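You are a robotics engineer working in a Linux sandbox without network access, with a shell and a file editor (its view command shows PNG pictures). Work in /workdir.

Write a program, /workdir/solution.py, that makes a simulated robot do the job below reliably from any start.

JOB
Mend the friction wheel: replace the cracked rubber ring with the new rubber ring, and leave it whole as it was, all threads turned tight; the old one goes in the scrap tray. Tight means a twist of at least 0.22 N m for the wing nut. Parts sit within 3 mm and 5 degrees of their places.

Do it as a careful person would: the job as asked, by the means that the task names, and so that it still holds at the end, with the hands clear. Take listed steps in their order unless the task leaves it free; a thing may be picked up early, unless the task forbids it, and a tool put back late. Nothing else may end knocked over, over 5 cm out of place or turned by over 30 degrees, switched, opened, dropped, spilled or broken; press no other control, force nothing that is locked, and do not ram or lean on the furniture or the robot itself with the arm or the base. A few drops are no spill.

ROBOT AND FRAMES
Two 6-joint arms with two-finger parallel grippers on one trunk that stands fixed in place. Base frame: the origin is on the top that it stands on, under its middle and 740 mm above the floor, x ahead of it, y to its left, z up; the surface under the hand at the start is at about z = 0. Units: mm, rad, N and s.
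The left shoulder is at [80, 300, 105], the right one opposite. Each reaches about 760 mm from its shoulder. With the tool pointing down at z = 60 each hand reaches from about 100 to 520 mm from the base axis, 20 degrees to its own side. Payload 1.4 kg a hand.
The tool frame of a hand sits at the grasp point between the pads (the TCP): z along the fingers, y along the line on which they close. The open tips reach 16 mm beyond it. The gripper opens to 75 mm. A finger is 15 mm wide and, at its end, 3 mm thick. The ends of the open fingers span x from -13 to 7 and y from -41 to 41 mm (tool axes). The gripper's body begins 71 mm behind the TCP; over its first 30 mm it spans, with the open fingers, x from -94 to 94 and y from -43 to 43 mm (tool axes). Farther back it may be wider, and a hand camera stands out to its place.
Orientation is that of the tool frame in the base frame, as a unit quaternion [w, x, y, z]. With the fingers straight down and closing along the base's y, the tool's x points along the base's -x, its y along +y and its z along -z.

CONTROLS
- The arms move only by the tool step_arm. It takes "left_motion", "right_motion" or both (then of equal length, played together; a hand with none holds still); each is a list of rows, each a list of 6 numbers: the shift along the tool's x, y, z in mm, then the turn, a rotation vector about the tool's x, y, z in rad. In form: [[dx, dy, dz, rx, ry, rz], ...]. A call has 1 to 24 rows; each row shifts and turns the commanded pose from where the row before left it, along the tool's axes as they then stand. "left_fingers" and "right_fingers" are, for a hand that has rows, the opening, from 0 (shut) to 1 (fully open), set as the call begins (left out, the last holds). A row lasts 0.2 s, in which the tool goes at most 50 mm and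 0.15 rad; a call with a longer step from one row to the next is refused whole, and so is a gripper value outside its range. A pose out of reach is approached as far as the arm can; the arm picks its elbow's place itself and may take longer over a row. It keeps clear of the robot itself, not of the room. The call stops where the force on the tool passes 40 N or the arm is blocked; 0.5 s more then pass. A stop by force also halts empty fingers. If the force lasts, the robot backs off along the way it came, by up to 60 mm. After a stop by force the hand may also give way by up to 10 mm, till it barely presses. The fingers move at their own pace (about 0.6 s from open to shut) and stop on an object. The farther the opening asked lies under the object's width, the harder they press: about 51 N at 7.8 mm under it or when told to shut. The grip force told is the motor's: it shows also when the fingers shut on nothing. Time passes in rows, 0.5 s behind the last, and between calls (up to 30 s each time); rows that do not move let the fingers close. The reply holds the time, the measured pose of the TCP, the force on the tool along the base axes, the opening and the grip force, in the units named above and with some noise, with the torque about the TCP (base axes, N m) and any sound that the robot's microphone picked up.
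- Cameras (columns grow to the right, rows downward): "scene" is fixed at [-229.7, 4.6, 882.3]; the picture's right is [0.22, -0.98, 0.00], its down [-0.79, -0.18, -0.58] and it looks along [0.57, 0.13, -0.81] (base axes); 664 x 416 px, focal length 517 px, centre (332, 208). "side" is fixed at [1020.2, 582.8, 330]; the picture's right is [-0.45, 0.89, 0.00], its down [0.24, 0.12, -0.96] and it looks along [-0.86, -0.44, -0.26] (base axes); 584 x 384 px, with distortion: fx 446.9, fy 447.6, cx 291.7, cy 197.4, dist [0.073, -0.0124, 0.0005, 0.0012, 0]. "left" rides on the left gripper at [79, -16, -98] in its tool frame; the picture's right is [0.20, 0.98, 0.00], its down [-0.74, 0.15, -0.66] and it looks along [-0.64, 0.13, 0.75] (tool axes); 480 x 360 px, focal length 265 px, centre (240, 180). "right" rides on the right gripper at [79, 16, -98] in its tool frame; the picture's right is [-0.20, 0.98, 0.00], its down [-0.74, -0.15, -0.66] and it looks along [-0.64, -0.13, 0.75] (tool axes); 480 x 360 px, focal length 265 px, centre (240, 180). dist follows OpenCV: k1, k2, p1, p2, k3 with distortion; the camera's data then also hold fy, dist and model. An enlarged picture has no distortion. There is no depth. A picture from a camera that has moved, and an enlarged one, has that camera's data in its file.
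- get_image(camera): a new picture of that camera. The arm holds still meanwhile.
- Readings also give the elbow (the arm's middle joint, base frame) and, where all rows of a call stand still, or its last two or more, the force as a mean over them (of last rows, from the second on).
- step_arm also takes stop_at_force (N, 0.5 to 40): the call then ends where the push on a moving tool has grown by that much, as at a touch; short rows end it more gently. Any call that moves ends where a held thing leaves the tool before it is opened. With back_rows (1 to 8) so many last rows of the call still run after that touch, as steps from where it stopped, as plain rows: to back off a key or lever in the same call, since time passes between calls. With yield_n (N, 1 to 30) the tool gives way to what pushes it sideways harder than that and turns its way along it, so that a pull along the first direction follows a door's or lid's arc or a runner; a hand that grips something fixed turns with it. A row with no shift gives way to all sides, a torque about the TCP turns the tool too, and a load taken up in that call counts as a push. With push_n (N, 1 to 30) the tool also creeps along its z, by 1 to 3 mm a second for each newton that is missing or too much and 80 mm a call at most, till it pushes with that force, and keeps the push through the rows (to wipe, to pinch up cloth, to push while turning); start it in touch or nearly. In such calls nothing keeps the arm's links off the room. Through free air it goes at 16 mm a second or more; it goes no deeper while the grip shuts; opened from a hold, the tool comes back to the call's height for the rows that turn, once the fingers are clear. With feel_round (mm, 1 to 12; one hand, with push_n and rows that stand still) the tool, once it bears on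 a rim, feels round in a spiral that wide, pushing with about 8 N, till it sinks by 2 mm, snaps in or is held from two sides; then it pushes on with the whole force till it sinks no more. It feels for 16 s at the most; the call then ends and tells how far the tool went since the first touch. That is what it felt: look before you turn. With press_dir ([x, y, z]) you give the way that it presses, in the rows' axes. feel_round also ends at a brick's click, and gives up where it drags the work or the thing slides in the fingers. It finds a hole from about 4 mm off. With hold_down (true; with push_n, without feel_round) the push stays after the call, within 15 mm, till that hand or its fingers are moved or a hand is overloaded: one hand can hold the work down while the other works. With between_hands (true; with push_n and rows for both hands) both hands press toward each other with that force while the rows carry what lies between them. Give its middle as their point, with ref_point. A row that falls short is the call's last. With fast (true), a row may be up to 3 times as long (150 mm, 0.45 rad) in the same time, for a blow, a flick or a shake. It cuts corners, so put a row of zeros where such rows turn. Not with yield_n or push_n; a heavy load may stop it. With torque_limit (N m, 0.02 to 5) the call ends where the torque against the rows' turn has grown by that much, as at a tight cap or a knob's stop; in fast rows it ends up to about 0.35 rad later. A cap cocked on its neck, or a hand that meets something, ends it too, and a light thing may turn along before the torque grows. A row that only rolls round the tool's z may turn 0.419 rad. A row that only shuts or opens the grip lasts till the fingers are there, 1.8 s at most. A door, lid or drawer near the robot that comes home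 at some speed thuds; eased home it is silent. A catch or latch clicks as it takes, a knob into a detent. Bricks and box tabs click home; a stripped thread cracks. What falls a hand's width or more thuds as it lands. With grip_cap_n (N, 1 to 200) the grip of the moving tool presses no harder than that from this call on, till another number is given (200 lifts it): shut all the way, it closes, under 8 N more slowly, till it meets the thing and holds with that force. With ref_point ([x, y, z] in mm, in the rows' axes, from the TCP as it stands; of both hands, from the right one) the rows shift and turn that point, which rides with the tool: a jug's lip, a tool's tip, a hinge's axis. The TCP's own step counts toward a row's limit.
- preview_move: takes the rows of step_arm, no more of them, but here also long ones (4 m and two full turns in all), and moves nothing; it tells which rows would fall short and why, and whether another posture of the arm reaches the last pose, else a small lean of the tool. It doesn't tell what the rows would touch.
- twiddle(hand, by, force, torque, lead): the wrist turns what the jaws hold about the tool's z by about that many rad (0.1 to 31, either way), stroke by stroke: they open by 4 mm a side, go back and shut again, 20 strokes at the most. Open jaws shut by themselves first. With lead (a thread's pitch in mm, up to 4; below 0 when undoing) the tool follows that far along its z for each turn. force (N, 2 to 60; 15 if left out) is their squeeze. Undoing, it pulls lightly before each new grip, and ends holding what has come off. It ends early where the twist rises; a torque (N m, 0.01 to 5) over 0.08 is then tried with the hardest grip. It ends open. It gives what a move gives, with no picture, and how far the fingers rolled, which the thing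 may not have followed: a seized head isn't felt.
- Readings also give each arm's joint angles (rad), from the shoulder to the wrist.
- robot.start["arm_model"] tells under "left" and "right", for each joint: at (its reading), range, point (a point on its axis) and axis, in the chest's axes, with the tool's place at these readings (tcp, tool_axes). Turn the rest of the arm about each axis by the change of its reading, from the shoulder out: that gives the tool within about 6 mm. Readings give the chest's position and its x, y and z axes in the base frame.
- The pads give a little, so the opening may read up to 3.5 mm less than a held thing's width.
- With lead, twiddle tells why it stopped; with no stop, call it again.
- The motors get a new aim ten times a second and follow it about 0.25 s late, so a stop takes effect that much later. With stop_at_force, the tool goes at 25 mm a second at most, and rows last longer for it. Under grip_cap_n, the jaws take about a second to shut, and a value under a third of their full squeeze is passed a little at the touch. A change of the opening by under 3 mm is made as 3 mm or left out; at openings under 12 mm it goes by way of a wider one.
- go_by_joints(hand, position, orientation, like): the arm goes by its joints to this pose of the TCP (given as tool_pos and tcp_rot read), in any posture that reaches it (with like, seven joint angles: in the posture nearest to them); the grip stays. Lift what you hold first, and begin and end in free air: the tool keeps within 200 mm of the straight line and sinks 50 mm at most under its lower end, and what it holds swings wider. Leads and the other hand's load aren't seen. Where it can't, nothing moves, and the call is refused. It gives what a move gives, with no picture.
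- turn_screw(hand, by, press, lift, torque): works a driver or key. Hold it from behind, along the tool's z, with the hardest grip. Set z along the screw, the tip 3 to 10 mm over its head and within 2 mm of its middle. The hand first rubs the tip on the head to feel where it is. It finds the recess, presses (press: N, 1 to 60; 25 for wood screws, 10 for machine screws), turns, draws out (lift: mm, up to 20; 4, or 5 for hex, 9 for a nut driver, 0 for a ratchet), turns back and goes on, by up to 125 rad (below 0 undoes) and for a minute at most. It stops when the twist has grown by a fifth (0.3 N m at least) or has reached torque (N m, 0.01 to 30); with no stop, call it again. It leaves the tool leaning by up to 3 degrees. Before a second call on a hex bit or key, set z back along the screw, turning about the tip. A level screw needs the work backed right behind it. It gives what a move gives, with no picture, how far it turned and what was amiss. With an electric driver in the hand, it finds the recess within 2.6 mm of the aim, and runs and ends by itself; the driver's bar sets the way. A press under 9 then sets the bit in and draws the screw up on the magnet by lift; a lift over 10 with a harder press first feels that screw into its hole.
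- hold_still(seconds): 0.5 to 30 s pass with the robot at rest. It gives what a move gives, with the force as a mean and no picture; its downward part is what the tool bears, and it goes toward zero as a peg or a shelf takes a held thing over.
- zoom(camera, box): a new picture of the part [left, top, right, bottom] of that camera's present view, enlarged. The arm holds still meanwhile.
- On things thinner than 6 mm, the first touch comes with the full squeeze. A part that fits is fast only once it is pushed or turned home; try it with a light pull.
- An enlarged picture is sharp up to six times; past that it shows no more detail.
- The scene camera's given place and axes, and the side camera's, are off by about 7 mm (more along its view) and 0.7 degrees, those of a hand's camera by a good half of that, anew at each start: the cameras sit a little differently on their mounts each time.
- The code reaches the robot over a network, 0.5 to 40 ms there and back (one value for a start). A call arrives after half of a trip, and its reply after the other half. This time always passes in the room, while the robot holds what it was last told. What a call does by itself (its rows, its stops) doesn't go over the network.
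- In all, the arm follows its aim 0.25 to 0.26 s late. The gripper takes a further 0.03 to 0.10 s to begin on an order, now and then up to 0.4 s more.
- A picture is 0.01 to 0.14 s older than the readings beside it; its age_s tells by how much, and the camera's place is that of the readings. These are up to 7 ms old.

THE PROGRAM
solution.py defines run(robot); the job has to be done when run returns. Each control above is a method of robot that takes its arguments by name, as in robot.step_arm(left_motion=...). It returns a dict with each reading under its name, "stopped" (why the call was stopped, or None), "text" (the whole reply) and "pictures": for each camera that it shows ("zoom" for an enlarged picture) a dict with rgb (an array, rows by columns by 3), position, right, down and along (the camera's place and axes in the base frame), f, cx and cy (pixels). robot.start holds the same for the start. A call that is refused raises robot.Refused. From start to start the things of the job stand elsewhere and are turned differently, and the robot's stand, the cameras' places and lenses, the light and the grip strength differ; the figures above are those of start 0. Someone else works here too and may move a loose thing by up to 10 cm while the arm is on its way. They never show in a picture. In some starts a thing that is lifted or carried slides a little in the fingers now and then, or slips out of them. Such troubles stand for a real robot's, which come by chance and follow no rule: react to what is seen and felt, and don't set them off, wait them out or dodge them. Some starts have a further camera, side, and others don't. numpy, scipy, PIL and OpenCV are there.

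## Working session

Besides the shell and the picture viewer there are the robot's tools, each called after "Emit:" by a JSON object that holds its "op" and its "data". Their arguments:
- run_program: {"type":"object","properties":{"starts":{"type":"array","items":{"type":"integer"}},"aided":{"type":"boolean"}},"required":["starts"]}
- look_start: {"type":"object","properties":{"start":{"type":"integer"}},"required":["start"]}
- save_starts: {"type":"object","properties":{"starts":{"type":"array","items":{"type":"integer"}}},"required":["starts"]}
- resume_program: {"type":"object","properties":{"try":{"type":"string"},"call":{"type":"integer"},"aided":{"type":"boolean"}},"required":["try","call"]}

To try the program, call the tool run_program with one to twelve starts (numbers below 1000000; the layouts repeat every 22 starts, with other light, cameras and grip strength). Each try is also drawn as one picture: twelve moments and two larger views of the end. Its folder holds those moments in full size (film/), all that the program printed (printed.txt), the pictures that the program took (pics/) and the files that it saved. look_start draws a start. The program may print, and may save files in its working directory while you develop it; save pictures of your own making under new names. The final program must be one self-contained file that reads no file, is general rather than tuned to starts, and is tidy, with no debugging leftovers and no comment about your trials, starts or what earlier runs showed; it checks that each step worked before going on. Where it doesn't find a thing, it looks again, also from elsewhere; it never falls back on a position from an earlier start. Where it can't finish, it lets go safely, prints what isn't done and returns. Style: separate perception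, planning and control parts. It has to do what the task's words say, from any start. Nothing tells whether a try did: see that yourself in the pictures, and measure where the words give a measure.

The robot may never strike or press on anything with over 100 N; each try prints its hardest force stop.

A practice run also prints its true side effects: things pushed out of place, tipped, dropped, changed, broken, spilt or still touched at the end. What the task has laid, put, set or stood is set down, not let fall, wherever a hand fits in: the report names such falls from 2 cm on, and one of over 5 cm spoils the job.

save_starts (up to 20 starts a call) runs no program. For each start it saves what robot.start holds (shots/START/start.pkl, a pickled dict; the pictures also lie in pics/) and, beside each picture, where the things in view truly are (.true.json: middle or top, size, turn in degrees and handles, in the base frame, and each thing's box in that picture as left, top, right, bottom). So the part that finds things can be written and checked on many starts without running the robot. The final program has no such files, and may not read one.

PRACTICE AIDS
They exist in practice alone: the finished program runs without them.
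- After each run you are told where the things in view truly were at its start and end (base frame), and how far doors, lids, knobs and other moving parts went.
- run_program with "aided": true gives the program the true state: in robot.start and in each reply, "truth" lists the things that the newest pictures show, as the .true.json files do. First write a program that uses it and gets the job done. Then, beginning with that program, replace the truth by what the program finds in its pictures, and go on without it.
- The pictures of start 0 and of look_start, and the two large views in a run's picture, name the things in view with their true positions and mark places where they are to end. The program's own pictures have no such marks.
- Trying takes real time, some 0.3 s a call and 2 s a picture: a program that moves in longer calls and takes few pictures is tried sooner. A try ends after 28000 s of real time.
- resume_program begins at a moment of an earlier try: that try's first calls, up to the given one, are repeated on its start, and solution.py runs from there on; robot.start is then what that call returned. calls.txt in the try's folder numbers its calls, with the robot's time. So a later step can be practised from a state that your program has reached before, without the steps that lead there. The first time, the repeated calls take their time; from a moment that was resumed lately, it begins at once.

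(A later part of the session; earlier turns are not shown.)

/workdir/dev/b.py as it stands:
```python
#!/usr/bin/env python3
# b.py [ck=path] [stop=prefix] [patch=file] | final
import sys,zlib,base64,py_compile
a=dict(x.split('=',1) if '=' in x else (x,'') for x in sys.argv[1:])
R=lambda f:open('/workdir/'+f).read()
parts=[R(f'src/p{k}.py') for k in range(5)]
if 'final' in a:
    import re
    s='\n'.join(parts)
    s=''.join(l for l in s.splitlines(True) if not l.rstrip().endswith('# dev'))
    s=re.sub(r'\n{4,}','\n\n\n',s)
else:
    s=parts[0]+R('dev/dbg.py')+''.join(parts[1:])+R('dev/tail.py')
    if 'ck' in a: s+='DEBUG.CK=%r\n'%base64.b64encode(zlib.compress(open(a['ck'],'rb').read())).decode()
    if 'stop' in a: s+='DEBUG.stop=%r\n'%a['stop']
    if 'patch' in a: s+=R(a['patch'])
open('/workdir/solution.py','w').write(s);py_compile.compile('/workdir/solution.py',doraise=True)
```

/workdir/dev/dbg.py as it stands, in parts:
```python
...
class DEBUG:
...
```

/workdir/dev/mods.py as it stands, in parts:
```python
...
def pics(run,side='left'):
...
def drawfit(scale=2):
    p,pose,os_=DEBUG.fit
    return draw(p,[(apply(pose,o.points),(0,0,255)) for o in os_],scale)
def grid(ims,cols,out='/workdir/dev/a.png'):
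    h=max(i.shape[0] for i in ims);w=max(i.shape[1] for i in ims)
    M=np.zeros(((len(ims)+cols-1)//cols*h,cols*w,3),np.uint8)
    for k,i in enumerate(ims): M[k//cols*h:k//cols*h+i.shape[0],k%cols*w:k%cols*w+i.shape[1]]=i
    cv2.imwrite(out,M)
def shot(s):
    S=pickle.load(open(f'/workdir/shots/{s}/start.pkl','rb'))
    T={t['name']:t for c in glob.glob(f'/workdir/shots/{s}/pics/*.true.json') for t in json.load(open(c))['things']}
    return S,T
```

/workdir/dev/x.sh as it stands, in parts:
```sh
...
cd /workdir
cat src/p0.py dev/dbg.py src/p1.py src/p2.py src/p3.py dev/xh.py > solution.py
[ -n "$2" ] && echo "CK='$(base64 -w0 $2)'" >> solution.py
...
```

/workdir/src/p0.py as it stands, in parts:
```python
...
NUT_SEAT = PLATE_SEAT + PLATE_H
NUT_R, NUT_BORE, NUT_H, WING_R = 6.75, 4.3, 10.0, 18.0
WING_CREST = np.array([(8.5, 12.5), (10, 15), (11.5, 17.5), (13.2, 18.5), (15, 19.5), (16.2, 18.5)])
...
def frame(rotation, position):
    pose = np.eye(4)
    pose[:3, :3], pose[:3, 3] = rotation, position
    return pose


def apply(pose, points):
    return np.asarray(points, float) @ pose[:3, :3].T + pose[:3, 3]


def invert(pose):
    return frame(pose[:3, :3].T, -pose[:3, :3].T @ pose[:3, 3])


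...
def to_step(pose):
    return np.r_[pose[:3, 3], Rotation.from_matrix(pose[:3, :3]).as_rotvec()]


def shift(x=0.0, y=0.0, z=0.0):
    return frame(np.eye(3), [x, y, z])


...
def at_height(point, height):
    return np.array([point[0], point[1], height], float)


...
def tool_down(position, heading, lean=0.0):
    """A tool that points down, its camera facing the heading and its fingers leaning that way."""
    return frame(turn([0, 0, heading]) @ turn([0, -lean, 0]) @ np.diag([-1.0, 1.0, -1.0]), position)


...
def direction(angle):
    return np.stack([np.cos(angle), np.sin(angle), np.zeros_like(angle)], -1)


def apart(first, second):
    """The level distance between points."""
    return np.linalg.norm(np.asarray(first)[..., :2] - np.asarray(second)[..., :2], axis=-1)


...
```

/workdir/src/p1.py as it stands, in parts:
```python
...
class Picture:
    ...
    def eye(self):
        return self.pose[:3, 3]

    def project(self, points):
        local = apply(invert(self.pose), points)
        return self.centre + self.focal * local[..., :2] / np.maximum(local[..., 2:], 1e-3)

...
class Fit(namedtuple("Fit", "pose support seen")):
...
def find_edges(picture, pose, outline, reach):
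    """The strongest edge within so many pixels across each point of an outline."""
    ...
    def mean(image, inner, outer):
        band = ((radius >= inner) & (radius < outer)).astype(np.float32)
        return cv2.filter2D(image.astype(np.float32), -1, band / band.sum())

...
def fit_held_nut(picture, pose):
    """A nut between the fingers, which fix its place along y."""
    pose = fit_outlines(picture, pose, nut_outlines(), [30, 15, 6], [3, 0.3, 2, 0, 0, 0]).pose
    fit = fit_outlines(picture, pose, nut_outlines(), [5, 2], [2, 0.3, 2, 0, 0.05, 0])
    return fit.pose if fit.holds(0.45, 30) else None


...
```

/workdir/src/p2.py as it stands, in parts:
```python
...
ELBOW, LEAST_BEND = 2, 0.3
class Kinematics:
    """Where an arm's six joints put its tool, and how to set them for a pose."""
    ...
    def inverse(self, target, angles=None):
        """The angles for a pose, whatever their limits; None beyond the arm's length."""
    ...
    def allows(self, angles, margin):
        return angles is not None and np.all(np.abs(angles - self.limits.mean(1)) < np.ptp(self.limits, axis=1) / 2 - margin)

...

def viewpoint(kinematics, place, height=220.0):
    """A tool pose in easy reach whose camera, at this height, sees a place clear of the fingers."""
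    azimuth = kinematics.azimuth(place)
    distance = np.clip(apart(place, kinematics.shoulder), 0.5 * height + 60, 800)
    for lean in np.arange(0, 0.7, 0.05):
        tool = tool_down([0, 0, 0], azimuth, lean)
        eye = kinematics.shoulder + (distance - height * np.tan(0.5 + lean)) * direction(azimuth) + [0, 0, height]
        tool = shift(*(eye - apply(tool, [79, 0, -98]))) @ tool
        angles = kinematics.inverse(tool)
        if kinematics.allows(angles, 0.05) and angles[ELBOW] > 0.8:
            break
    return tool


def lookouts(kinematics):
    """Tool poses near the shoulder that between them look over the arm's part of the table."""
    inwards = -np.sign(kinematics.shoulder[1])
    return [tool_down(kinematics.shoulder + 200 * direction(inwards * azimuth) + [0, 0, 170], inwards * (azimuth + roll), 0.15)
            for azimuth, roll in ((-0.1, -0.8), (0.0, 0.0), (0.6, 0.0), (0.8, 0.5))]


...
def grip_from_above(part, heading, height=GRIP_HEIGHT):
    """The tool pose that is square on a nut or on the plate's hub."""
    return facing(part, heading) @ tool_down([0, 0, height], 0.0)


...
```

View /workdir/dev/a.png

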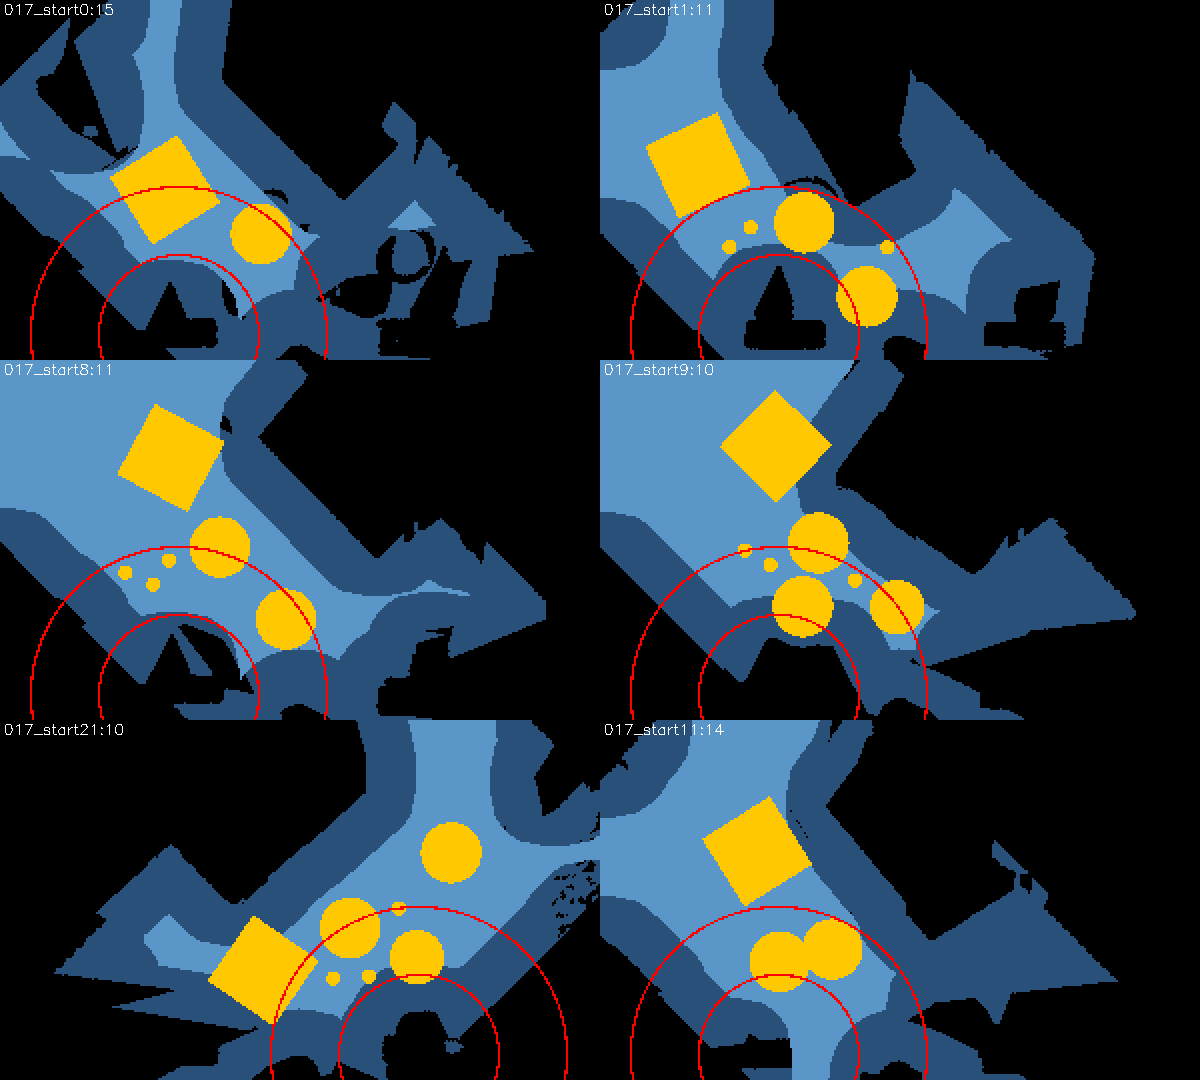

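```bash
cd /workdir; cat > dev/t_held.py <<'EOF'
exec(open('dev/mods.py').read())
import re
def cases(runs):
  for run in runs:
    run=os.path.basename(run)
    txt=open(f'runs/{run}/out.txt').read()
    if 'off at' not in txt: continue
    P={p.index:p for p in pics(run)}
    C=pickle.load(open(sorted(glob.glob(f'runs/{run}/ck_*.pkl'),key=lambda f:int(f.split('_')[-1][:-4]))[0],'rb'))
    W=C['table']['things']['wheel']
    plate=[t for t in P[min(P,key=lambda i:abs(i-8))].truth if t['name']=='clamp plate'][0]
    off=at_height(np.array(plate['centre'])-W[:3,3],0)
    for m in re.finditer(r'off at.*\n\[(\d+) \d+s\] refit \[',txt):
        p=P[int(m[1])]
        n=min([t for t in p.truth if t['name']=='wing nut'],key=lambda t:np.linalg.norm(t['centre']-p.tool[:3,3]))
        true=apply(invert(p.tool),np.array(n['centre'])-[0,0,10]-off)
        yield run,p,true
if __name__=='__main__':
  R=[];ims=[]
  for run,p,true in cases(sorted(glob.glob('runs/'+sys.argv[1]+'*'))):
    load=invert(grip_from_above(np.eye(4),0.0,float(sys.argv[2])))
    f=fit_held_nut(p,p.tool@load)
    if f is None: print(run,p.index,None);continue
    got=(invert(p.tool)@f)[:3,3];R.append(got-true)
    print(run,p.index,'true',true,'fit',got,'diff',got-true);ims.append(drawfit(1))
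  print(np.mean(R,0),np.std(R,0));grid(ims[:12],4)
EOF
python dev/t_held.py 017 19
```

```text
017_start1 67 true [-0.89 -1.7  16.85] fit [ 2.75 -0.25 14.41] diff [ 3.64  1.45 -2.44]
017_start1 117 true [-0.31  0.01 20.72] fit [ 1.98 -0.05 18.04] diff [ 2.28 -0.06 -2.68]
017_start1 167 true [ 0.08 -0.73 19.45] fit [ 3.11 -0.26 15.63] diff [ 3.03  0.46 -3.82]
017_start13 107 true [ 0.49 -1.01 18.16] fit [ 2.61 -0.22 18.72] diff [2.12 0.79 0.56]
017_start2 68 true [-0.57 -0.9  17.84] fit [ 0.96 -0.41 16.83] diff [ 1.53  0.49 -1.01]
017_start20 119 true [-0.55 -1.04 16.72] fit [ 1.49 -0.21 15.83] diff [ 2.04  0.83 -0.88]
017_start21 69 true [-0.65  0.76 23.15] fit [ 1.31  0.35 18.83] diff [ 1.95 -0.41 -4.32]
017_start21 123 true [ 0.66 -0.08 21.01] fit [ 2.17  0.27 18.21] diff [ 1.51  0.35 -2.8 ]
017_start21 177 true [ 0.27 -0.42 20.08] fit [ 1.81  0.38 17.59] diff [ 1.54  0.79 -2.49]
017_start3 132 true [ 1.01 -0.44 18.14] fit [ 2.52 -0.39 16.96] diff [ 1.51  0.05 -1.18]
017_start3 197 true [-0.03 -0.46 20.01] fit [ 2.54 -0.47 17.74] diff [ 2.57 -0.01 -2.27]
017_start3 263 true [-0.37 -0.76 18.91] fit [ 0.67 -0.38 16.82] diff [ 1.04  0.37 -2.1 ]
017_start4 67 true [-1.03 -1.31 17.88] fit [ 1.84 -0.56 15.65] diff [ 2.87  0.75 -2.22]
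017_start4 132 true [-0.51 -1.62 18.77] fit [ 0.99 -0.55 16.6 ] diff [ 1.5   1.07 -2.16]
017_start4 184 true [ 0.67  0.2  21.45] fit [ 1.72 -0.51 16.29] diff [ 1.05 -0.71 -5.16]
017_start6 166 true [ 0.07 -1.76 18.87] fit [ 1.88 -0.45 17.35] diff [ 1.81  1.31 -1.53]
017_start6 219 true [ 0.76 -0.47 17.62] fit [ 2.71 -0.33 15.23] diff [ 1.95  0.14 -2.39]
017_start6 273 true [-0.04  0.06 17.58] fit [ 2.36 -0.41 14.25] diff [ 2.4  -0.48 -3.33]
017_start8 69 true [-0.19 -1.5  17.54] fit [ 2.66 -0.3  16.28] diff [ 2.85  1.21 -1.27]
017_start8 120 true [-1.17 -1.93 21.18] fit [ 0.91 -0.32 18.53] diff [ 2.08  1.6  -2.65]
017_start8 171 true [-0.31 -0.57 20.18] fit [ 1.93 -0.26 17.2 ] diff [ 2.23  0.3  -2.98]
017_start9 67 true [-1.41 -0.96 18.57] fit [ 1.52 -0.33 15.87] diff [ 2.93  0.64 -2.69]
017_start9 119 true [-0.47 -1.15 18.65] fit [ 2.36 -0.33 16.07] diff [ 2.83  0.83 -2.57]
017_start9 168 true [-1.47 -0.18 18.88] fit [ 0.2  -0.29 16.12] diff [ 1.68 -0.12 -2.76]
[ 2.12  0.49 -2.38] [0.65 0.6  1.15]
```

View /workdir/dev/a.png

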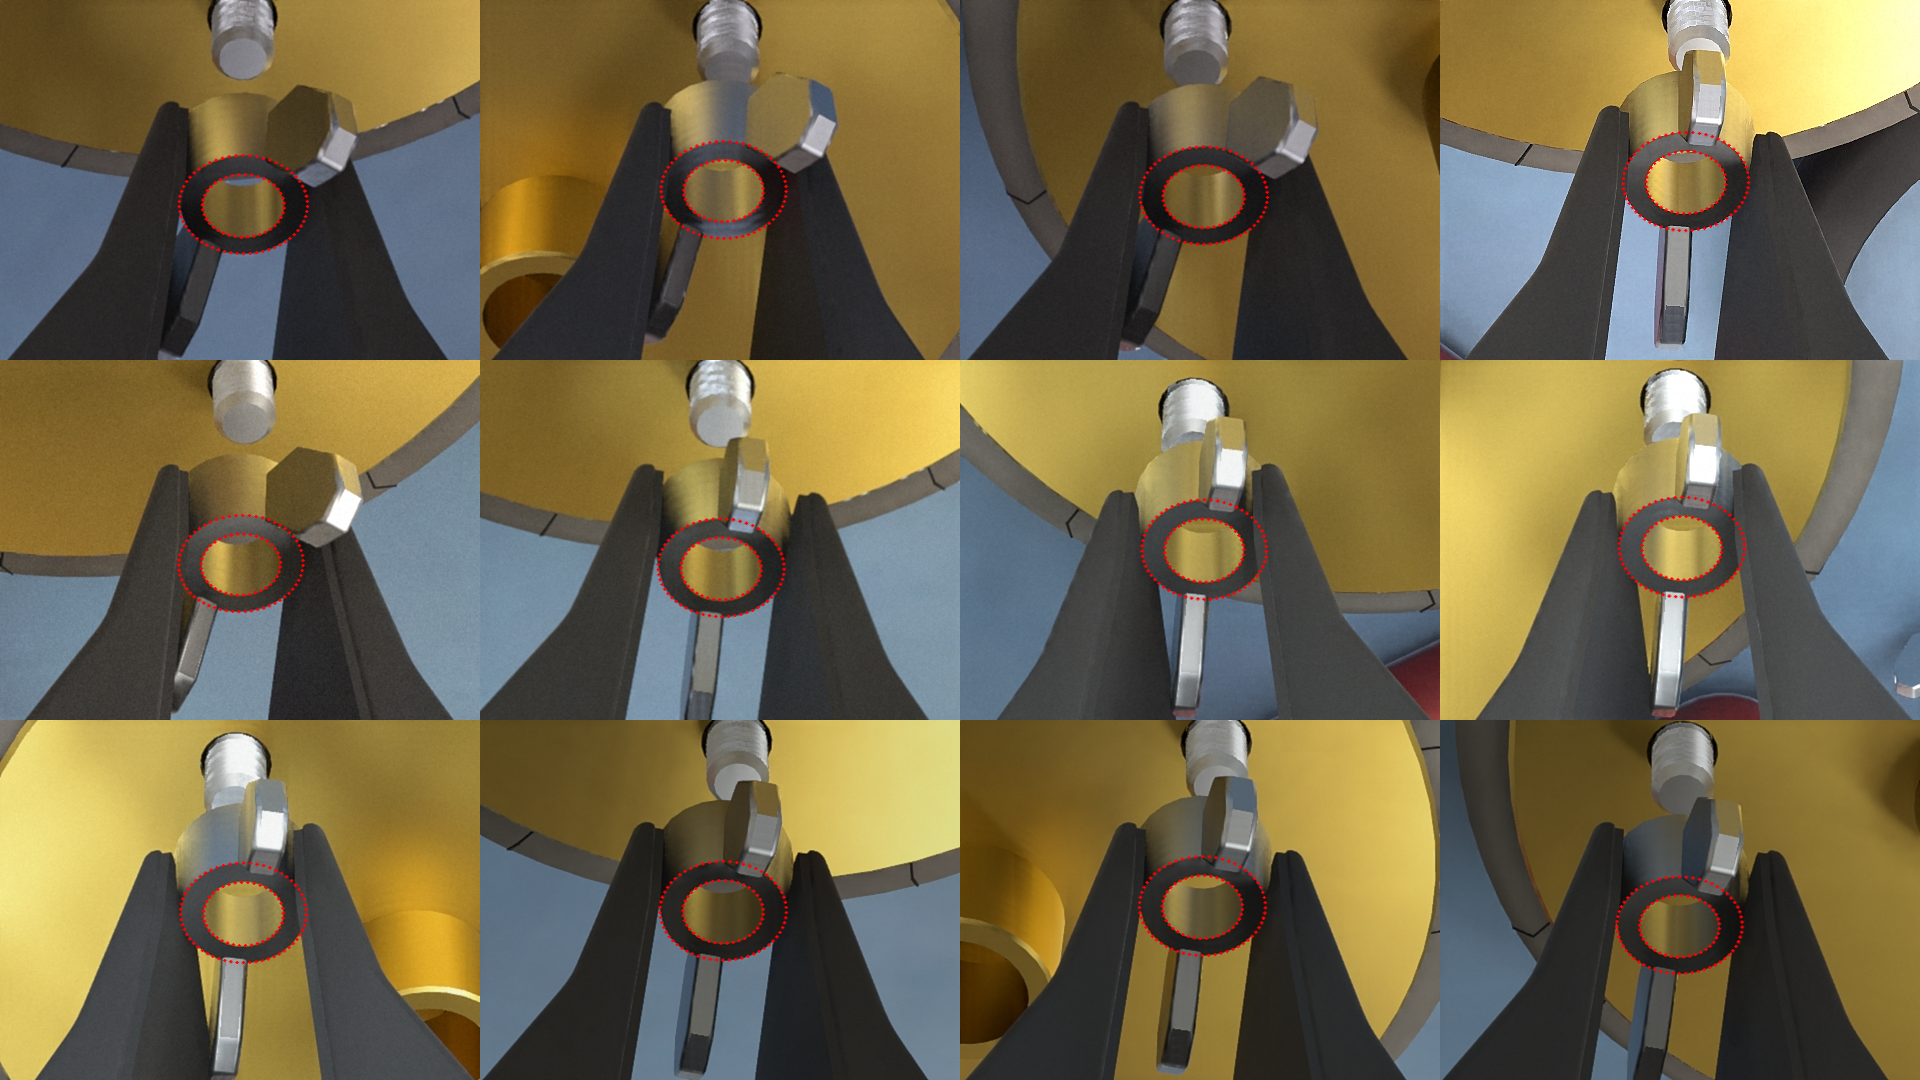

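```bash
cd /workdir; cat > dev/t1.py <<'EOF'
src=open('dev/t_held.py').read().split("if __name__")[0];exec(src)
C=list(cases(sorted(glob.glob('runs/017*'))))
for NUT_R,NUT_BORE in ((6.75,4.3),(6.9,4.4),(7.0,4.3),(7.0,4.4),(7.0,4.5),(6.9,4.5),(6.8,4.5)):
    R=[];S=[]
    for run,p,true in C:
        load=invert(grip_from_above(np.eye(4),0.0,19))
        f=fit_held_nut(p,p.tool@load)
        if f is None: continue
        pic,pose,os_=DEBUG.fit
        res=[]
        for o in os_:
            v,fd,e,n=find_edges(p,pose,o,2);d=((e-p.project(apply(pose,o.points)))*n).sum(1)[fd];res+=[np.median(d),fd.sum()]
        R.append(np.r_[(invert(p.tool)@f)[:3,3]-true,np.degrees(to_step(invert(p.tool@load)@f)[4]),res])
    print(NUT_R,NUT_BORE,len(R),np.mean(R,0),np.std(R,0)[:4])
EOF
python dev/t1.py
```

```text
6.75 4.3 24 [ 2.12  0.49 -2.38  2.23 -0.38 24.5   0.39 39.46] [0.65 0.6  1.15 0.59]
6.9 4.4 24 [ 0.41  0.76 -0.06  2.18 -0.37 24.58  0.37 39.46] [0.69 0.68 1.15 0.6 ]
7.0 4.3 19 [ 2.4   0.44 -2.58  4.41 -0.42 18.74  0.59 32.11] [0.69 0.57 1.21 1.14]
7.0 4.4 24 [ 0.64  0.76 -0.12  3.28 -0.47 24.17  0.6  38.71] [0.68 0.68 1.2  0.6 ]
7.0 4.5 24 [-1.38  1.04  2.27  1.67 -0.26 24.62  0.24 39.46] [0.7  0.83 1.14 0.6 ]
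6.9 4.5 24 [-1.49  1.03  2.22  0.79 -0.07 24.67  0.04 39.46] [0.68 0.82 1.1  0.56]
6.8 4.5 24 [-1.58  1.02  2.15 -0.07  0.16 24.92 -0.14 39.42] [0.66 0.82 1.09 0.62]
```

```bash
cd /workdir; sed -i 's/NUT_R, NUT_BORE, NUT_H, WING_R = 6.75, 4.3, 10.0, 18.0/NUT_R, NUT_BORE, NUT_H, WING_R = 6.7, 4.4, 10.0, 18.0/' src/p0.py; python - <<'EOF'
p=open('src/p2.py').read()
i=p.index('def viewpoint');j=p.index('def lookouts')
p=p[:i]+'''def viewpoint(kinematics, place, height=220.0):
    """A tool pose in easy reach whose camera, at up to this height, sees a place clear of the fingers."""
    azimuth, distance = kinematics.azimuth(place), np.clip(apart(place, kinematics.shoulder), 180, 800)
    for height in np.arange(height, 190, -20):
        for lean in np.arange(0, 0.7, 0.05):
            tool = tool_down([0, 0, 0], azimuth, lean)
            eye = kinematics.shoulder + (distance - height * np.tan(0.5 + lean)) * direction(azimuth) + [0, 0, height]
            tool = shift(*(eye - apply(tool, [79, 0, -98]))) @ tool
            angles = kinematics.inverse(tool) if (tool[:3, 3] - kinematics.shoulder) @ direction(azimuth) > 120 else None
            if kinematics.allows(angles, 0.05) and angles[ELBOW] > 0.8:
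                return tool
    return tool


'''+p[j:]
open('src/p2.py','w').write(p)
EOF
cat > dev/t1.py <<'EOF'
exec(open('dev/mods.py').read())
S,T=shot(4)
k=Kinematics(S['arm_model']['left'],frame(np.array(S['chest axes']).T,S['chest position']))
for h in (220,300):
  for d in (150,250,300,350,400,450,550,650,750,900):
    t=viewpoint(k,k.shoulder+[d,0,0],h);print(h,d,t[:3,3]-k.shoulder,'lean %.2f'%np.arccos(-t[2,2]),k.inverse(t))
EOF
python dev/t1.py; python dev/b.py
```

```text
220 150 [138.81   0.   122.  ] lean 0.00 [ 0.   -0.34  2.12  1.37  1.57  0.  ]
220 250 [208.81   0.   122.  ] lean 0.00 [ 0.   -0.07  1.91  1.31  1.57  0.  ]
220 300 [258.81   0.   122.  ] lean 0.00 [0.   0.12 1.71 1.31 1.57 0.  ]
220 350 [308.81   0.   122.  ] lean 0.00 [0.   0.31 1.48 1.35 1.57 0.  ]
220 400 [358.81   0.   122.  ] lean 0.00 [0.   0.52 1.17 1.45 1.57 0.  ]
220 450 [387.88   0.   130.38] lean 0.10 [0.   0.56 1.08 1.41 1.57 0.  ]
220 550 [427.91   0.   149.72] lean 0.30 [0.   0.53 1.04 1.27 1.57 0.  ]
220 650 [456.12   0.   166.12] lean 0.45 [0.   0.5  1.04 1.14 1.57 0.  ]
220 750 [485.04   0.   177.74] lean 0.55 [0.   0.54 0.97 1.08 1.57 0.  ]
220 900 [488.29   0.   183.72] lean 0.60 [0.   0.5  1.03 1.01 1.57 0.  ]
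300 150 [127.89   0.   142.  ] lean 0.00 [ 0.   -0.38  2.06  1.46  1.57  0.  ]
300 250 [186.96   0.   162.  ] lean 0.00 [ 0.   -0.15  1.81  1.47  1.57  0.  ]
300 300 [236.96   0.   162.  ] lean 0.00 [0.   0.04 1.64 1.46 1.57 0.  ]
300 350 [229.9    0.   194.91] lean 0.15 [ 0.   -0.09  1.62  1.47  1.57  0.  ]
300 400 [279.9    0.   194.91] lean 0.15 [0.   0.1  1.43 1.47 1.57 0.  ]
300 450 [271.31   0.   224.59] lean 0.25 [0.   0.01 1.4  1.49 1.57 0.  ]
300 550 [316.31   0.   235.03] lean 0.35 [0.   0.1  1.26 1.42 1.57 0.  ]
300 650 [382.88   0.   240.5 ] lean 0.40 [0.   0.35 0.93 1.46 1.57 0.  ]
300 750 [399.09   0.   251.87] lean 0.50 [0.   0.33 0.94 1.37 1.57 0.  ]
300 900 [395.58   0.   257.74] lean 0.55 [0.   0.26 1.03 1.3  1.57 0.  ]
```

Emit:
{"op": "run_program", "data": {"starts": [0,1,2,3,4,6,8,9,11,13,20,21], "aided": true}}

```text
start 0: the program ran to its end; ended at 582 s after 340 calls; force stops 0; side effects: none; picture: runs/018_start0/film.png
truly, at the start (base frame, mm): new rubber ring middle [258.0, -267.0, 8.0], turned 77.0 degrees; clamp plate middle [332.0, 92.0, 56.0], turned -135.0 degrees; wing nut middle [301.0, 60.0, 59.0], turned -135.0 degrees; wing nut middle [376.0, 80.0, 59.0], turned -135.0 degrees; wing nut middle [321.0, 135.0, 59.0], turned -135.0 degrees; cracked rubber ring middle [332.0, 92.0, 38.0], turned -135.0 degrees; scrap top [446.0, 331.0, 4.0], turned -147.0 degrees; scrap tray middle [446.0, 331.0, 15.0], turned -147.0 degrees; leaflet middle [606.0, -34.0, 133.0], turned -135.0 degrees
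truly, at the end (base frame, mm): new rubber ring middle [253.0, -104.0, 8.0], turned 121.0 degrees; clamp plate middle [160.0, 92.0, 10.0], turned -169.0 degrees; wing nut middle [284.0, 414.0, 10.0], turned 9.0 degrees; wing nut middle [358.0, 461.0, 10.0], turned 9.0 degrees; wing nut middle [297.0, 217.0, 10.0], turned -41.0 degrees; cracked rubber ring middle [445.0, 336.0, 12.0], turned -88.0 degrees; scrap top [446.0, 332.0, 4.0], turned -147.0 degrees; scrap tray middle [446.0, 332.0, 15.0], turned -147.0 degrees
Stopped, as the old ring didn't go down into its place. Not done: lay the cracked ring in the scrap tray; seat the new ring; put the clamp plate back; screw nut 1 back on; screw nut 2 back on; screw nut 3 back on; check that nut 1 is tight; check that nut 2 is tight; check that nut 3 is tight; check the mended wheel.

start 1: the program ran to its end; ended at 650 s after 348 calls; force stops 0; side effects: none; picture: runs/018_start1/film.png
truly, at the start (base frame, mm): new rubber ring middle [145.0, 78.0, 8.0], turned -43.0 degrees; clamp plate middle [332.0, 233.0, 56.0], turned -135.0 degrees; wing nut middle [301.0, 202.0, 59.0], turned -135.0 degrees; wing nut middle [376.0, 222.0, 59.0], turned -135.0 degrees; wing nut middle [321.0, 277.0, 59.0], turned -135.0 degrees; cracked rubber ring middle [332.0, 233.0, 38.0], turned -135.0 degrees; scrap top [473.0, 499.0, 4.0], turned -155.0 degrees; leaflet middle [591.0, 147.0, 133.0], turned -149.0 degrees; scrap tray middle [473.0, 499.0, 15.0], turned -155.0 degrees
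truly, at the end (base frame, mm): new rubber ring middle [333.0, 233.0, 38.0], turned 3.0 degrees; clamp plate middle [332.0, 233.0, 56.0], turned -135.0 degrees; wing nut middle [222.0, -26.0, 10.0], turned 97.0 degrees; wing nut middle [279.0, 533.0, 10.0], turned -156.0 degrees; wing nut middle [321.0, 277.0, 58.0], turned -109.0 degrees; cracked rubber ring middle [470.0, 498.0, 12.0], turned -85.0 degrees; scrap top [479.0, 488.0, 4.0], turned -155.0 degrees; scrap tray middle [479.0, 488.0, 15.0], turned -155.0 degrees; leaflet middle [591.0, 147.0, 133.0], turned -149.0 degrees

start 2: the program ran to its end; ended at 570 s after 300 calls; force stops 0; side effects: none; picture: runs/018_start2/film.png
truly, at the start (base frame, mm): new rubber ring middle [147.0, -128.0, 8.0], turned -113.0 degrees; clamp plate middle [297.0, 127.0, 56.0], turned -135.0 degrees; wing nut middle [265.0, 95.0, 59.0], turned -135.0 degrees; wing nut middle [340.0, 116.0, 59.0], turned -135.0 degrees; wing nut middle [285.0, 171.0, 59.0], turned -135.0 degrees; cracked rubber ring middle [297.0, 127.0, 38.0], turned -135.0 degrees; scrap top [492.0, 270.0, 4.0], turned -167.0 degrees; scrap tray middle [492.0, 270.0, 15.0], turned -167.0 degrees; leaflet middle [551.0, -69.0, 133.0], turned -135.0 degrees
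truly, at the end (base frame, mm): new rubber ring middle [147.0, -128.0, 8.0], turned -113.0 degrees; clamp plate middle [267.0, 311.0, 10.0], turned -97.0 degrees; wing nut middle [202.0, 37.0, 10.0], turned -81.0 degrees; wing nut middle [262.0, -3.0, 10.0], turned -76.0 degrees; wing nut middle [161.0, 121.0, 10.0], turned -81.0 degrees; cracked rubber ring middle [493.0, 272.0, 12.0], turned -92.0 degrees; scrap top [492.0, 270.0, 4.0], turned -167.0 degrees; scrap tray middle [492.0, 270.0, 15.0], turned -167.0 degrees; leaflet middle [551.0, -69.0, 133.0], turned -135.0 degrees
Stopped, as the old ring didn't go down into its place. Not done: lay the cracked ring in the scrap tray; seat the new ring; put the clamp plate back; screw nut 1 back on; screw nut 2 back on; screw nut 3 back on; check that nut 1 is tight; check that nut 2 is tight; check that nut 3 is tight; check the mended wheel.

start 3: the program ran to its end; ended at 741 s after 392 calls; force stops 0; side effects: none; picture: runs/018_start3/film.png
truly, at the start (base frame, mm): new rubber ring middle [203.0, -145.0, 8.0], turned 104.0 degrees; clamp plate middle [368.0, 198.0, 56.0], turned -135.0 degrees; wing nut middle [336.0, 166.0, 59.0], turned -135.0 degrees; wing nut middle [411.0, 186.0, 59.0], turned -135.0 degrees; wing nut middle [356.0, 241.0, 59.0], turned -135.0 degrees; cracked rubber ring middle [368.0, 198.0, 38.0], turned -135.0 degrees; scrap top [589.0, 397.0, 4.0], turned -145.0 degrees; scrap tray middle [589.0, 397.0, 15.0], turned -145.0 degrees; leaflet middle [617.0, 36.0, 133.0], turned -133.0 degrees
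truly, at the end (base frame, mm): new rubber ring middle [368.0, 198.0, 38.0], turned 157.0 degrees; clamp plate middle [368.0, 198.0, 56.0], turned -135.0 degrees; wing nut middle [322.0, 73.0, 10.0], turned -62.0 degrees; wing nut middle [227.0, 425.0, 10.0], turned -123.0 degrees; wing nut middle [356.0, 241.0, 58.0], turned -110.0 degrees; cracked rubber ring middle [587.0, 396.0, 12.0], turned -77.0 degrees; scrap top [596.0, 385.0, 4.0], turned -147.0 degrees; scrap tray middle [596.0, 385.0, 15.0], turned -147.0 degrees; leaflet middle [617.0, 36.0, 133.0], turned -133.0 degrees

start 4: the program ran to its end; ended at 691 s after 356 calls; force stops 0; side effects: none; picture: runs/018_start4/film.png
truly, at the start (base frame, mm): new rubber ring middle [200.0, 57.0, 8.0], turned -154.0 degrees; clamp plate middle [438.0, 198.0, 56.0], turned -135.0 degrees; wing nut middle [407.0, 166.0, 59.0], turned -135.0 degrees; wing nut middle [482.0, 186.0, 59.0], turned -135.0 degrees; wing nut middle [427.0, 241.0, 59.0], turned -135.0 degrees; cracked rubber ring middle [438.0, 198.0, 38.0], turned -135.0 degrees; scrap top [661.0, 441.0, 4.0], turned -151.0 degrees; scrap tray middle [661.0, 441.0, 15.0], turned -151.0 degrees; leaflet middle [612.0, -21.0, 133.0], turned -144.0 degrees
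truly, at the end (base frame, mm): new rubber ring middle [439.0, 197.0, 38.0], turned -118.0 degrees; clamp plate middle [439.0, 198.0, 56.0], turned -135.0 degrees; wing nut middle [331.0, 123.0, 10.0], turned 127.0 degrees; wing nut middle [306.0, 192.0, 10.0], turned 137.0 degrees; wing nut middle [427.0, 241.0, 58.0], turned -111.0 degrees; cracked rubber ring middle [652.0, 442.0, 12.0], turned -125.0 degrees; scrap top [661.0, 441.0, 4.0], turned -151.0 degrees; scrap tray middle [661.0, 441.0, 15.0], turned -151.0 degrees; leaflet middle [612.0, -21.0, 133.0], turned -144.0 degrees

start 6: the program ran to its end; ended at 747 s after 392 calls; force stops 0; side effects: none; picture: runs/018_start6/film.png
truly, at the start (base frame, mm): new rubber ring middle [264.0, -153.0, 8.0], turned -15.0 degrees; clamp plate middle [438.0, 198.0, 56.0], turned -135.0 degrees; wing nut middle [407.0, 166.0, 59.0], turned -135.0 degrees; wing nut middle [482.0, 186.0, 59.0], turned -135.0 degrees; wing nut middle [427.0, 241.0, 59.0], turned -135.0 degrees; cracked rubber ring middle [438.0, 198.0, 38.0], turned -135.0 degrees; scrap top [613.0, 403.0, 4.0], turned -160.0 degrees; scrap tray middle [613.0, 403.0, 15.0], turned -160.0 degrees; leaflet middle [692.0, 66.0, 133.0], turned -136.0 degrees
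truly, at the end (base frame, mm): new rubber ring middle [439.0, 198.0, 38.0], turned 55.0 degrees; clamp plate middle [438.0, 198.0, 56.0], turned -135.0 degrees; wing nut middle [346.0, 105.0, 10.0], turned 124.0 degrees; wing nut middle [288.0, 153.0, 10.0], turned 125.0 degrees; wing nut middle [427.0, 241.0, 58.0], turned -129.0 degrees; cracked rubber ring middle [613.0, 402.0, 12.0], turned -119.0 degrees; scrap top [613.0, 403.0, 4.0], turned -160.0 degrees; scrap tray middle [613.0, 403.0, 15.0], turned -160.0 degrees; leaflet middle [692.0, 66.0, 133.0], turned -136.0 degrees

start 8: the program ran to its end; ended at 523 s after 284 calls; force stops 0; side effects: none; picture: runs/018_start8/film.png
truly, at the start (base frame, mm): new rubber ring middle [261.0, 30.0, 8.0], turned -8.0 degrees; clamp plate middle [438.0, 198.0, 56.0], turned -135.0 degrees; wing nut middle [407.0, 166.0, 59.0], turned -135.0 degrees; wing nut middle [482.0, 186.0, 59.0], turned -135.0 degrees; wing nut middle [427.0, 241.0, 59.0], turned -135.0 degrees; cracked rubber ring middle [438.0, 198.0, 38.0], turned -135.0 degrees; scrap top [653.0, 319.0, 4.0], turned -118.0 degrees; scrap tray middle [653.0, 319.0, 15.0], turned -118.0 degrees; leaflet middle [606.0, -94.0, 133.0], turned -135.0 degrees
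truly, at the end (base frame, mm): new rubber ring middle [261.0, 30.0, 8.0], turned -8.0 degrees; clamp plate middle [349.0, 356.0, 10.0], turned -102.0 degrees; wing nut middle [316.0, 154.0, 10.0], turned 128.0 degrees; wing nut middle [245.0, 183.0, 10.0], turned 126.0 degrees; wing nut middle [310.0, 234.0, 10.0], turned 145.0 degrees; cracked rubber ring middle [638.0, 313.0, 12.0], turned -128.0 degrees; scrap top [653.0, 319.0, 4.0], turned -118.0 degrees; leaflet middle [606.0, -94.0, 133.0], turned -135.0 degrees
Stopped, as the old ring didn't go down into its place. Not done: lay the cracked ring in the scrap tray; seat the new ring; put the clamp plate back; screw nut 1 back on; screw nut 2 back on; screw nut 3 back on; check that nut 1 is tight; check that nut 2 is tight; check that nut 3 is tight; check the mended wheel.

start 9: the program ran to its end; ended at 702 s after 369 calls; force stops 0; side effects: none; picture: runs/018_start9/film.png
truly, at the start (base frame, mm): new rubber ring middle [281.0, 237.0, 8.0], turned 50.0 degrees; clamp plate middle [438.0, 198.0, 56.0], turned -135.0 degrees; wing nut middle [407.0, 166.0, 59.0], turned -135.0 degrees; wing nut middle [482.0, 186.0, 59.0], turned -135.0 degrees; wing nut middle [427.0, 241.0, 59.0], turned -135.0 degrees; cracked rubber ring middle [438.0, 198.0, 38.0], turned -135.0 degrees; scrap top [681.0, 305.0, 4.0], turned -134.0 degrees; scrap tray middle [681.0, 305.0, 15.0], turned -134.0 degrees; leaflet middle [557.0, -68.0, 133.0], turned -126.0 degrees
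truly, at the end (base frame, mm): new rubber ring middle [439.0, 198.0, 38.0], turned 44.0 degrees; clamp plate middle [439.0, 197.0, 56.0], turned -135.0 degrees; wing nut middle [321.0, 43.0, 10.0], turned 115.0 degrees; wing nut middle [257.0, 108.0, 10.0], turned 115.0 degrees; wing nut middle [427.0, 241.0, 58.0], turned -121.0 degrees; cracked rubber ring middle [670.0, 303.0, 12.0], turned -138.0 degrees; scrap top [681.0, 305.0, 4.0], turned -134.0 degrees; scrap tray middle [681.0, 305.0, 15.0], turned -134.0 degrees; leaflet middle [557.0, -68.0, 133.0], turned -126.0 degrees

start 11: the program ran to its end; ended at 544 s after 310 calls; force stops 0; side effects: none; picture: runs/018_start11/film.png
truly, at the start (base frame, mm): new rubber ring middle [301.0, 294.0, 8.0], turned 139.0 degrees; clamp plate middle [332.0, 163.0, 56.0], turned -135.0 degrees; wing nut middle [301.0, 131.0, 59.0], turned -135.0 degrees; wing nut middle [376.0, 151.0, 59.0], turned -135.0 degrees; wing nut middle [321.0, 206.0, 59.0], turned -135.0 degrees; cracked rubber ring middle [332.0, 163.0, 38.0], turned -135.0 degrees; scrap top [572.0, 349.0, 4.0], turned -148.0 degrees; scrap tray middle [572.0, 349.0, 15.0], turned -148.0 degrees; leaflet middle [577.0, -24.0, 133.0], turned -141.0 degrees
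truly, at the end (base frame, mm): new rubber ring middle [301.0, 294.0, 8.0], turned 139.0 degrees; clamp plate middle [263.0, -5.0, 10.0], turned -169.0 degrees; wing nut middle [209.0, 120.0, 10.0], turned -72.0 degrees; wing nut middle [373.0, 412.0, 10.0], turned 0.0 degrees; wing nut middle [428.0, 256.0, 10.0], turned 153.0 degrees; cracked rubber ring middle [565.0, 352.0, 12.0], turned -41.0 degrees; scrap top [572.0, 349.0, 4.0], turned -148.0 degrees; scrap tray middle [572.0, 349.0, 15.0], turned -148.0 degrees
Stopped, as the old ring didn't go down into its place. Not done: lay the cracked ring in the scrap tray; seat the new ring; put the clamp plate back; screw nut 1 back on; screw nut 2 back on; screw nut 3 back on; check that nut 1 is tight; check that nut 2 is tight; check that nut 3 is tight; check the mended wheel.

start 13: the program ran to its end; ended at 527 s after 285 calls; force stops 0; side effects: none; picture: runs/018_start13/film.png
truly, at the start (base frame, mm): new rubber ring middle [256.0, 250.0, 8.0], turned 76.0 degrees; clamp plate middle [368.0, 127.0, 56.0], turned -135.0 degrees; wing nut middle [336.0, 95.0, 59.0], turned -135.0 degrees; wing nut middle [411.0, 116.0, 59.0], turned -135.0 degrees; wing nut middle [356.0, 171.0, 59.0], turned -135.0 degrees; cracked rubber ring middle [368.0, 127.0, 38.0], turned -135.0 degrees; scrap top [514.0, 309.0, 4.0], turned -135.0 degrees; scrap tray middle [514.0, 309.0, 15.0], turned -135.0 degrees; leaflet middle [618.0, -14.0, 133.0], turned -116.0 degrees
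truly, at the end (base frame, mm): new rubber ring middle [256.0, 250.0, 8.0], turned 76.0 degrees; clamp plate middle [205.0, 44.0, 10.0], turned -177.0 degrees; wing nut middle [277.0, 394.0, 10.0], turned 6.0 degrees; wing nut middle [395.0, 415.0, 10.0], turned 0.0 degrees; wing nut middle [343.0, 359.0, 10.0], turned -7.0 degrees; cracked rubber ring middle [562.0, 318.0, 31.0], turned -100.0 degrees; scrap top [516.0, 310.0, 4.0], turned -136.0 degrees; scrap tray middle [516.0, 310.0, 15.0], turned -136.0 degrees
Stopped, as the arm was held up: out of reach. Not done: lay the cracked ring in the scrap tray; seat the new ring; put the clamp plate back; screw nut 1 back on; screw nut 2 back on; screw nut 3 back on; check that nut 1 is tight; check that nut 2 is tight; check that nut 3 is tight; check the mended wheel.

start 20: the program ran to its end; ended at 821 s after 479 calls; force stops 0; side effects: fw old was dropped, not set down; picture: runs/018_start20/film.png
truly, at the start (base frame, mm): new rubber ring middle [252.0, -234.0, 8.0], turned 130.0 degrees; clamp plate middle [368.0, 127.0, 56.0], turned -135.0 degrees; wing nut middle [336.0, 95.0, 59.0], turned -135.0 degrees; wing nut middle [411.0, 116.0, 59.0], turned -135.0 degrees; wing nut middle [356.0, 171.0, 59.0], turned -135.0 degrees; cracked rubber ring middle [368.0, 127.0, 38.0], turned -135.0 degrees; scrap top [518.0, 392.0, 4.0], turned -162.0 degrees; scrap tray middle [518.0, 392.0, 15.0], turned -162.0 degrees; leaflet middle [599.0, -9.0, 133.0], turned -117.0 degrees
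truly, at the end (base frame, mm): new rubber ring middle [368.0, 127.0, 38.0], turned 179.0 degrees; clamp plate middle [368.0, 127.0, 56.0], turned -135.0 degrees; wing nut middle [181.0, 126.0, 10.0], turned -78.0 degrees; wing nut middle [348.0, 408.0, 10.0], turned -1.0 degrees; wing nut middle [356.0, 171.0, 58.0], turned 58.0 degrees; cracked rubber ring middle [518.0, 395.0, 12.0], turned -61.0 degrees; scrap top [527.0, 379.0, 4.0], turned -162.0 degrees; scrap tray middle [527.0, 379.0, 15.0], turned -162.0 degrees; leaflet middle [599.0, -9.0, 133.0], turned -117.0 degrees

start 21: the program ran to its end; ended at 529 s after 297 calls; force stops 0; side effects: none; picture: runs/018_start21/film.png
truly, at the start (base frame, mm): new rubber ring middle [558.0, -378.0, 8.0], turned 67.0 degrees; clamp plate middle [368.0, -127.0, 56.0], turned -45.0 degrees; wing nut middle [400.0, -159.0, 59.0], turned -45.0 degrees; wing nut middle [379.0, -84.0, 59.0], turned -45.0 degrees; wing nut middle [324.0, -139.0, 59.0], turned -45.0 degrees; cracked rubber ring middle [368.0, -127.0, 38.0], turned -45.0 degrees; scrap top [260.0, 81.0, 4.0], turned -35.0 degrees; scrap tray middle [260.0, 81.0, 15.0], turned -35.0 degrees; leaflet middle [625.0, 66.0, 133.0], turned -49.0 degrees
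truly, at the end (base frame, mm): new rubber ring middle [558.0, -378.0, 8.0], turned 67.0 degrees; clamp plate middle [283.0, -291.0, 10.0], turned -70.0 degrees; wing nut middle [406.0, -255.0, 10.0], turned -14.0 degrees; wing nut middle [235.0, -95.0, 10.0], turned 27.0 degrees; wing nut middle [240.0, -171.0, 10.0], turned 13.0 degrees; cracked rubber ring middle [258.0, 80.0, 12.0], turned -1.0 degrees; scrap top [260.0, 81.0, 4.0], turned -35.0 degrees; scrap tray middle [260.0, 81.0, 15.0], turned -35.0 degrees
Stopped, as the old ring didn't go down into its place. Not done: lay the cracked ring in the scrap tray; seat the new ring; put the clamp plate back; screw nut 1 back on; screw nut 2 back on; screw nut 3 back on; check that nut 1 is tight; check that nut 2 is tight; check that nut 3 is tight; check the mended wheel.
```

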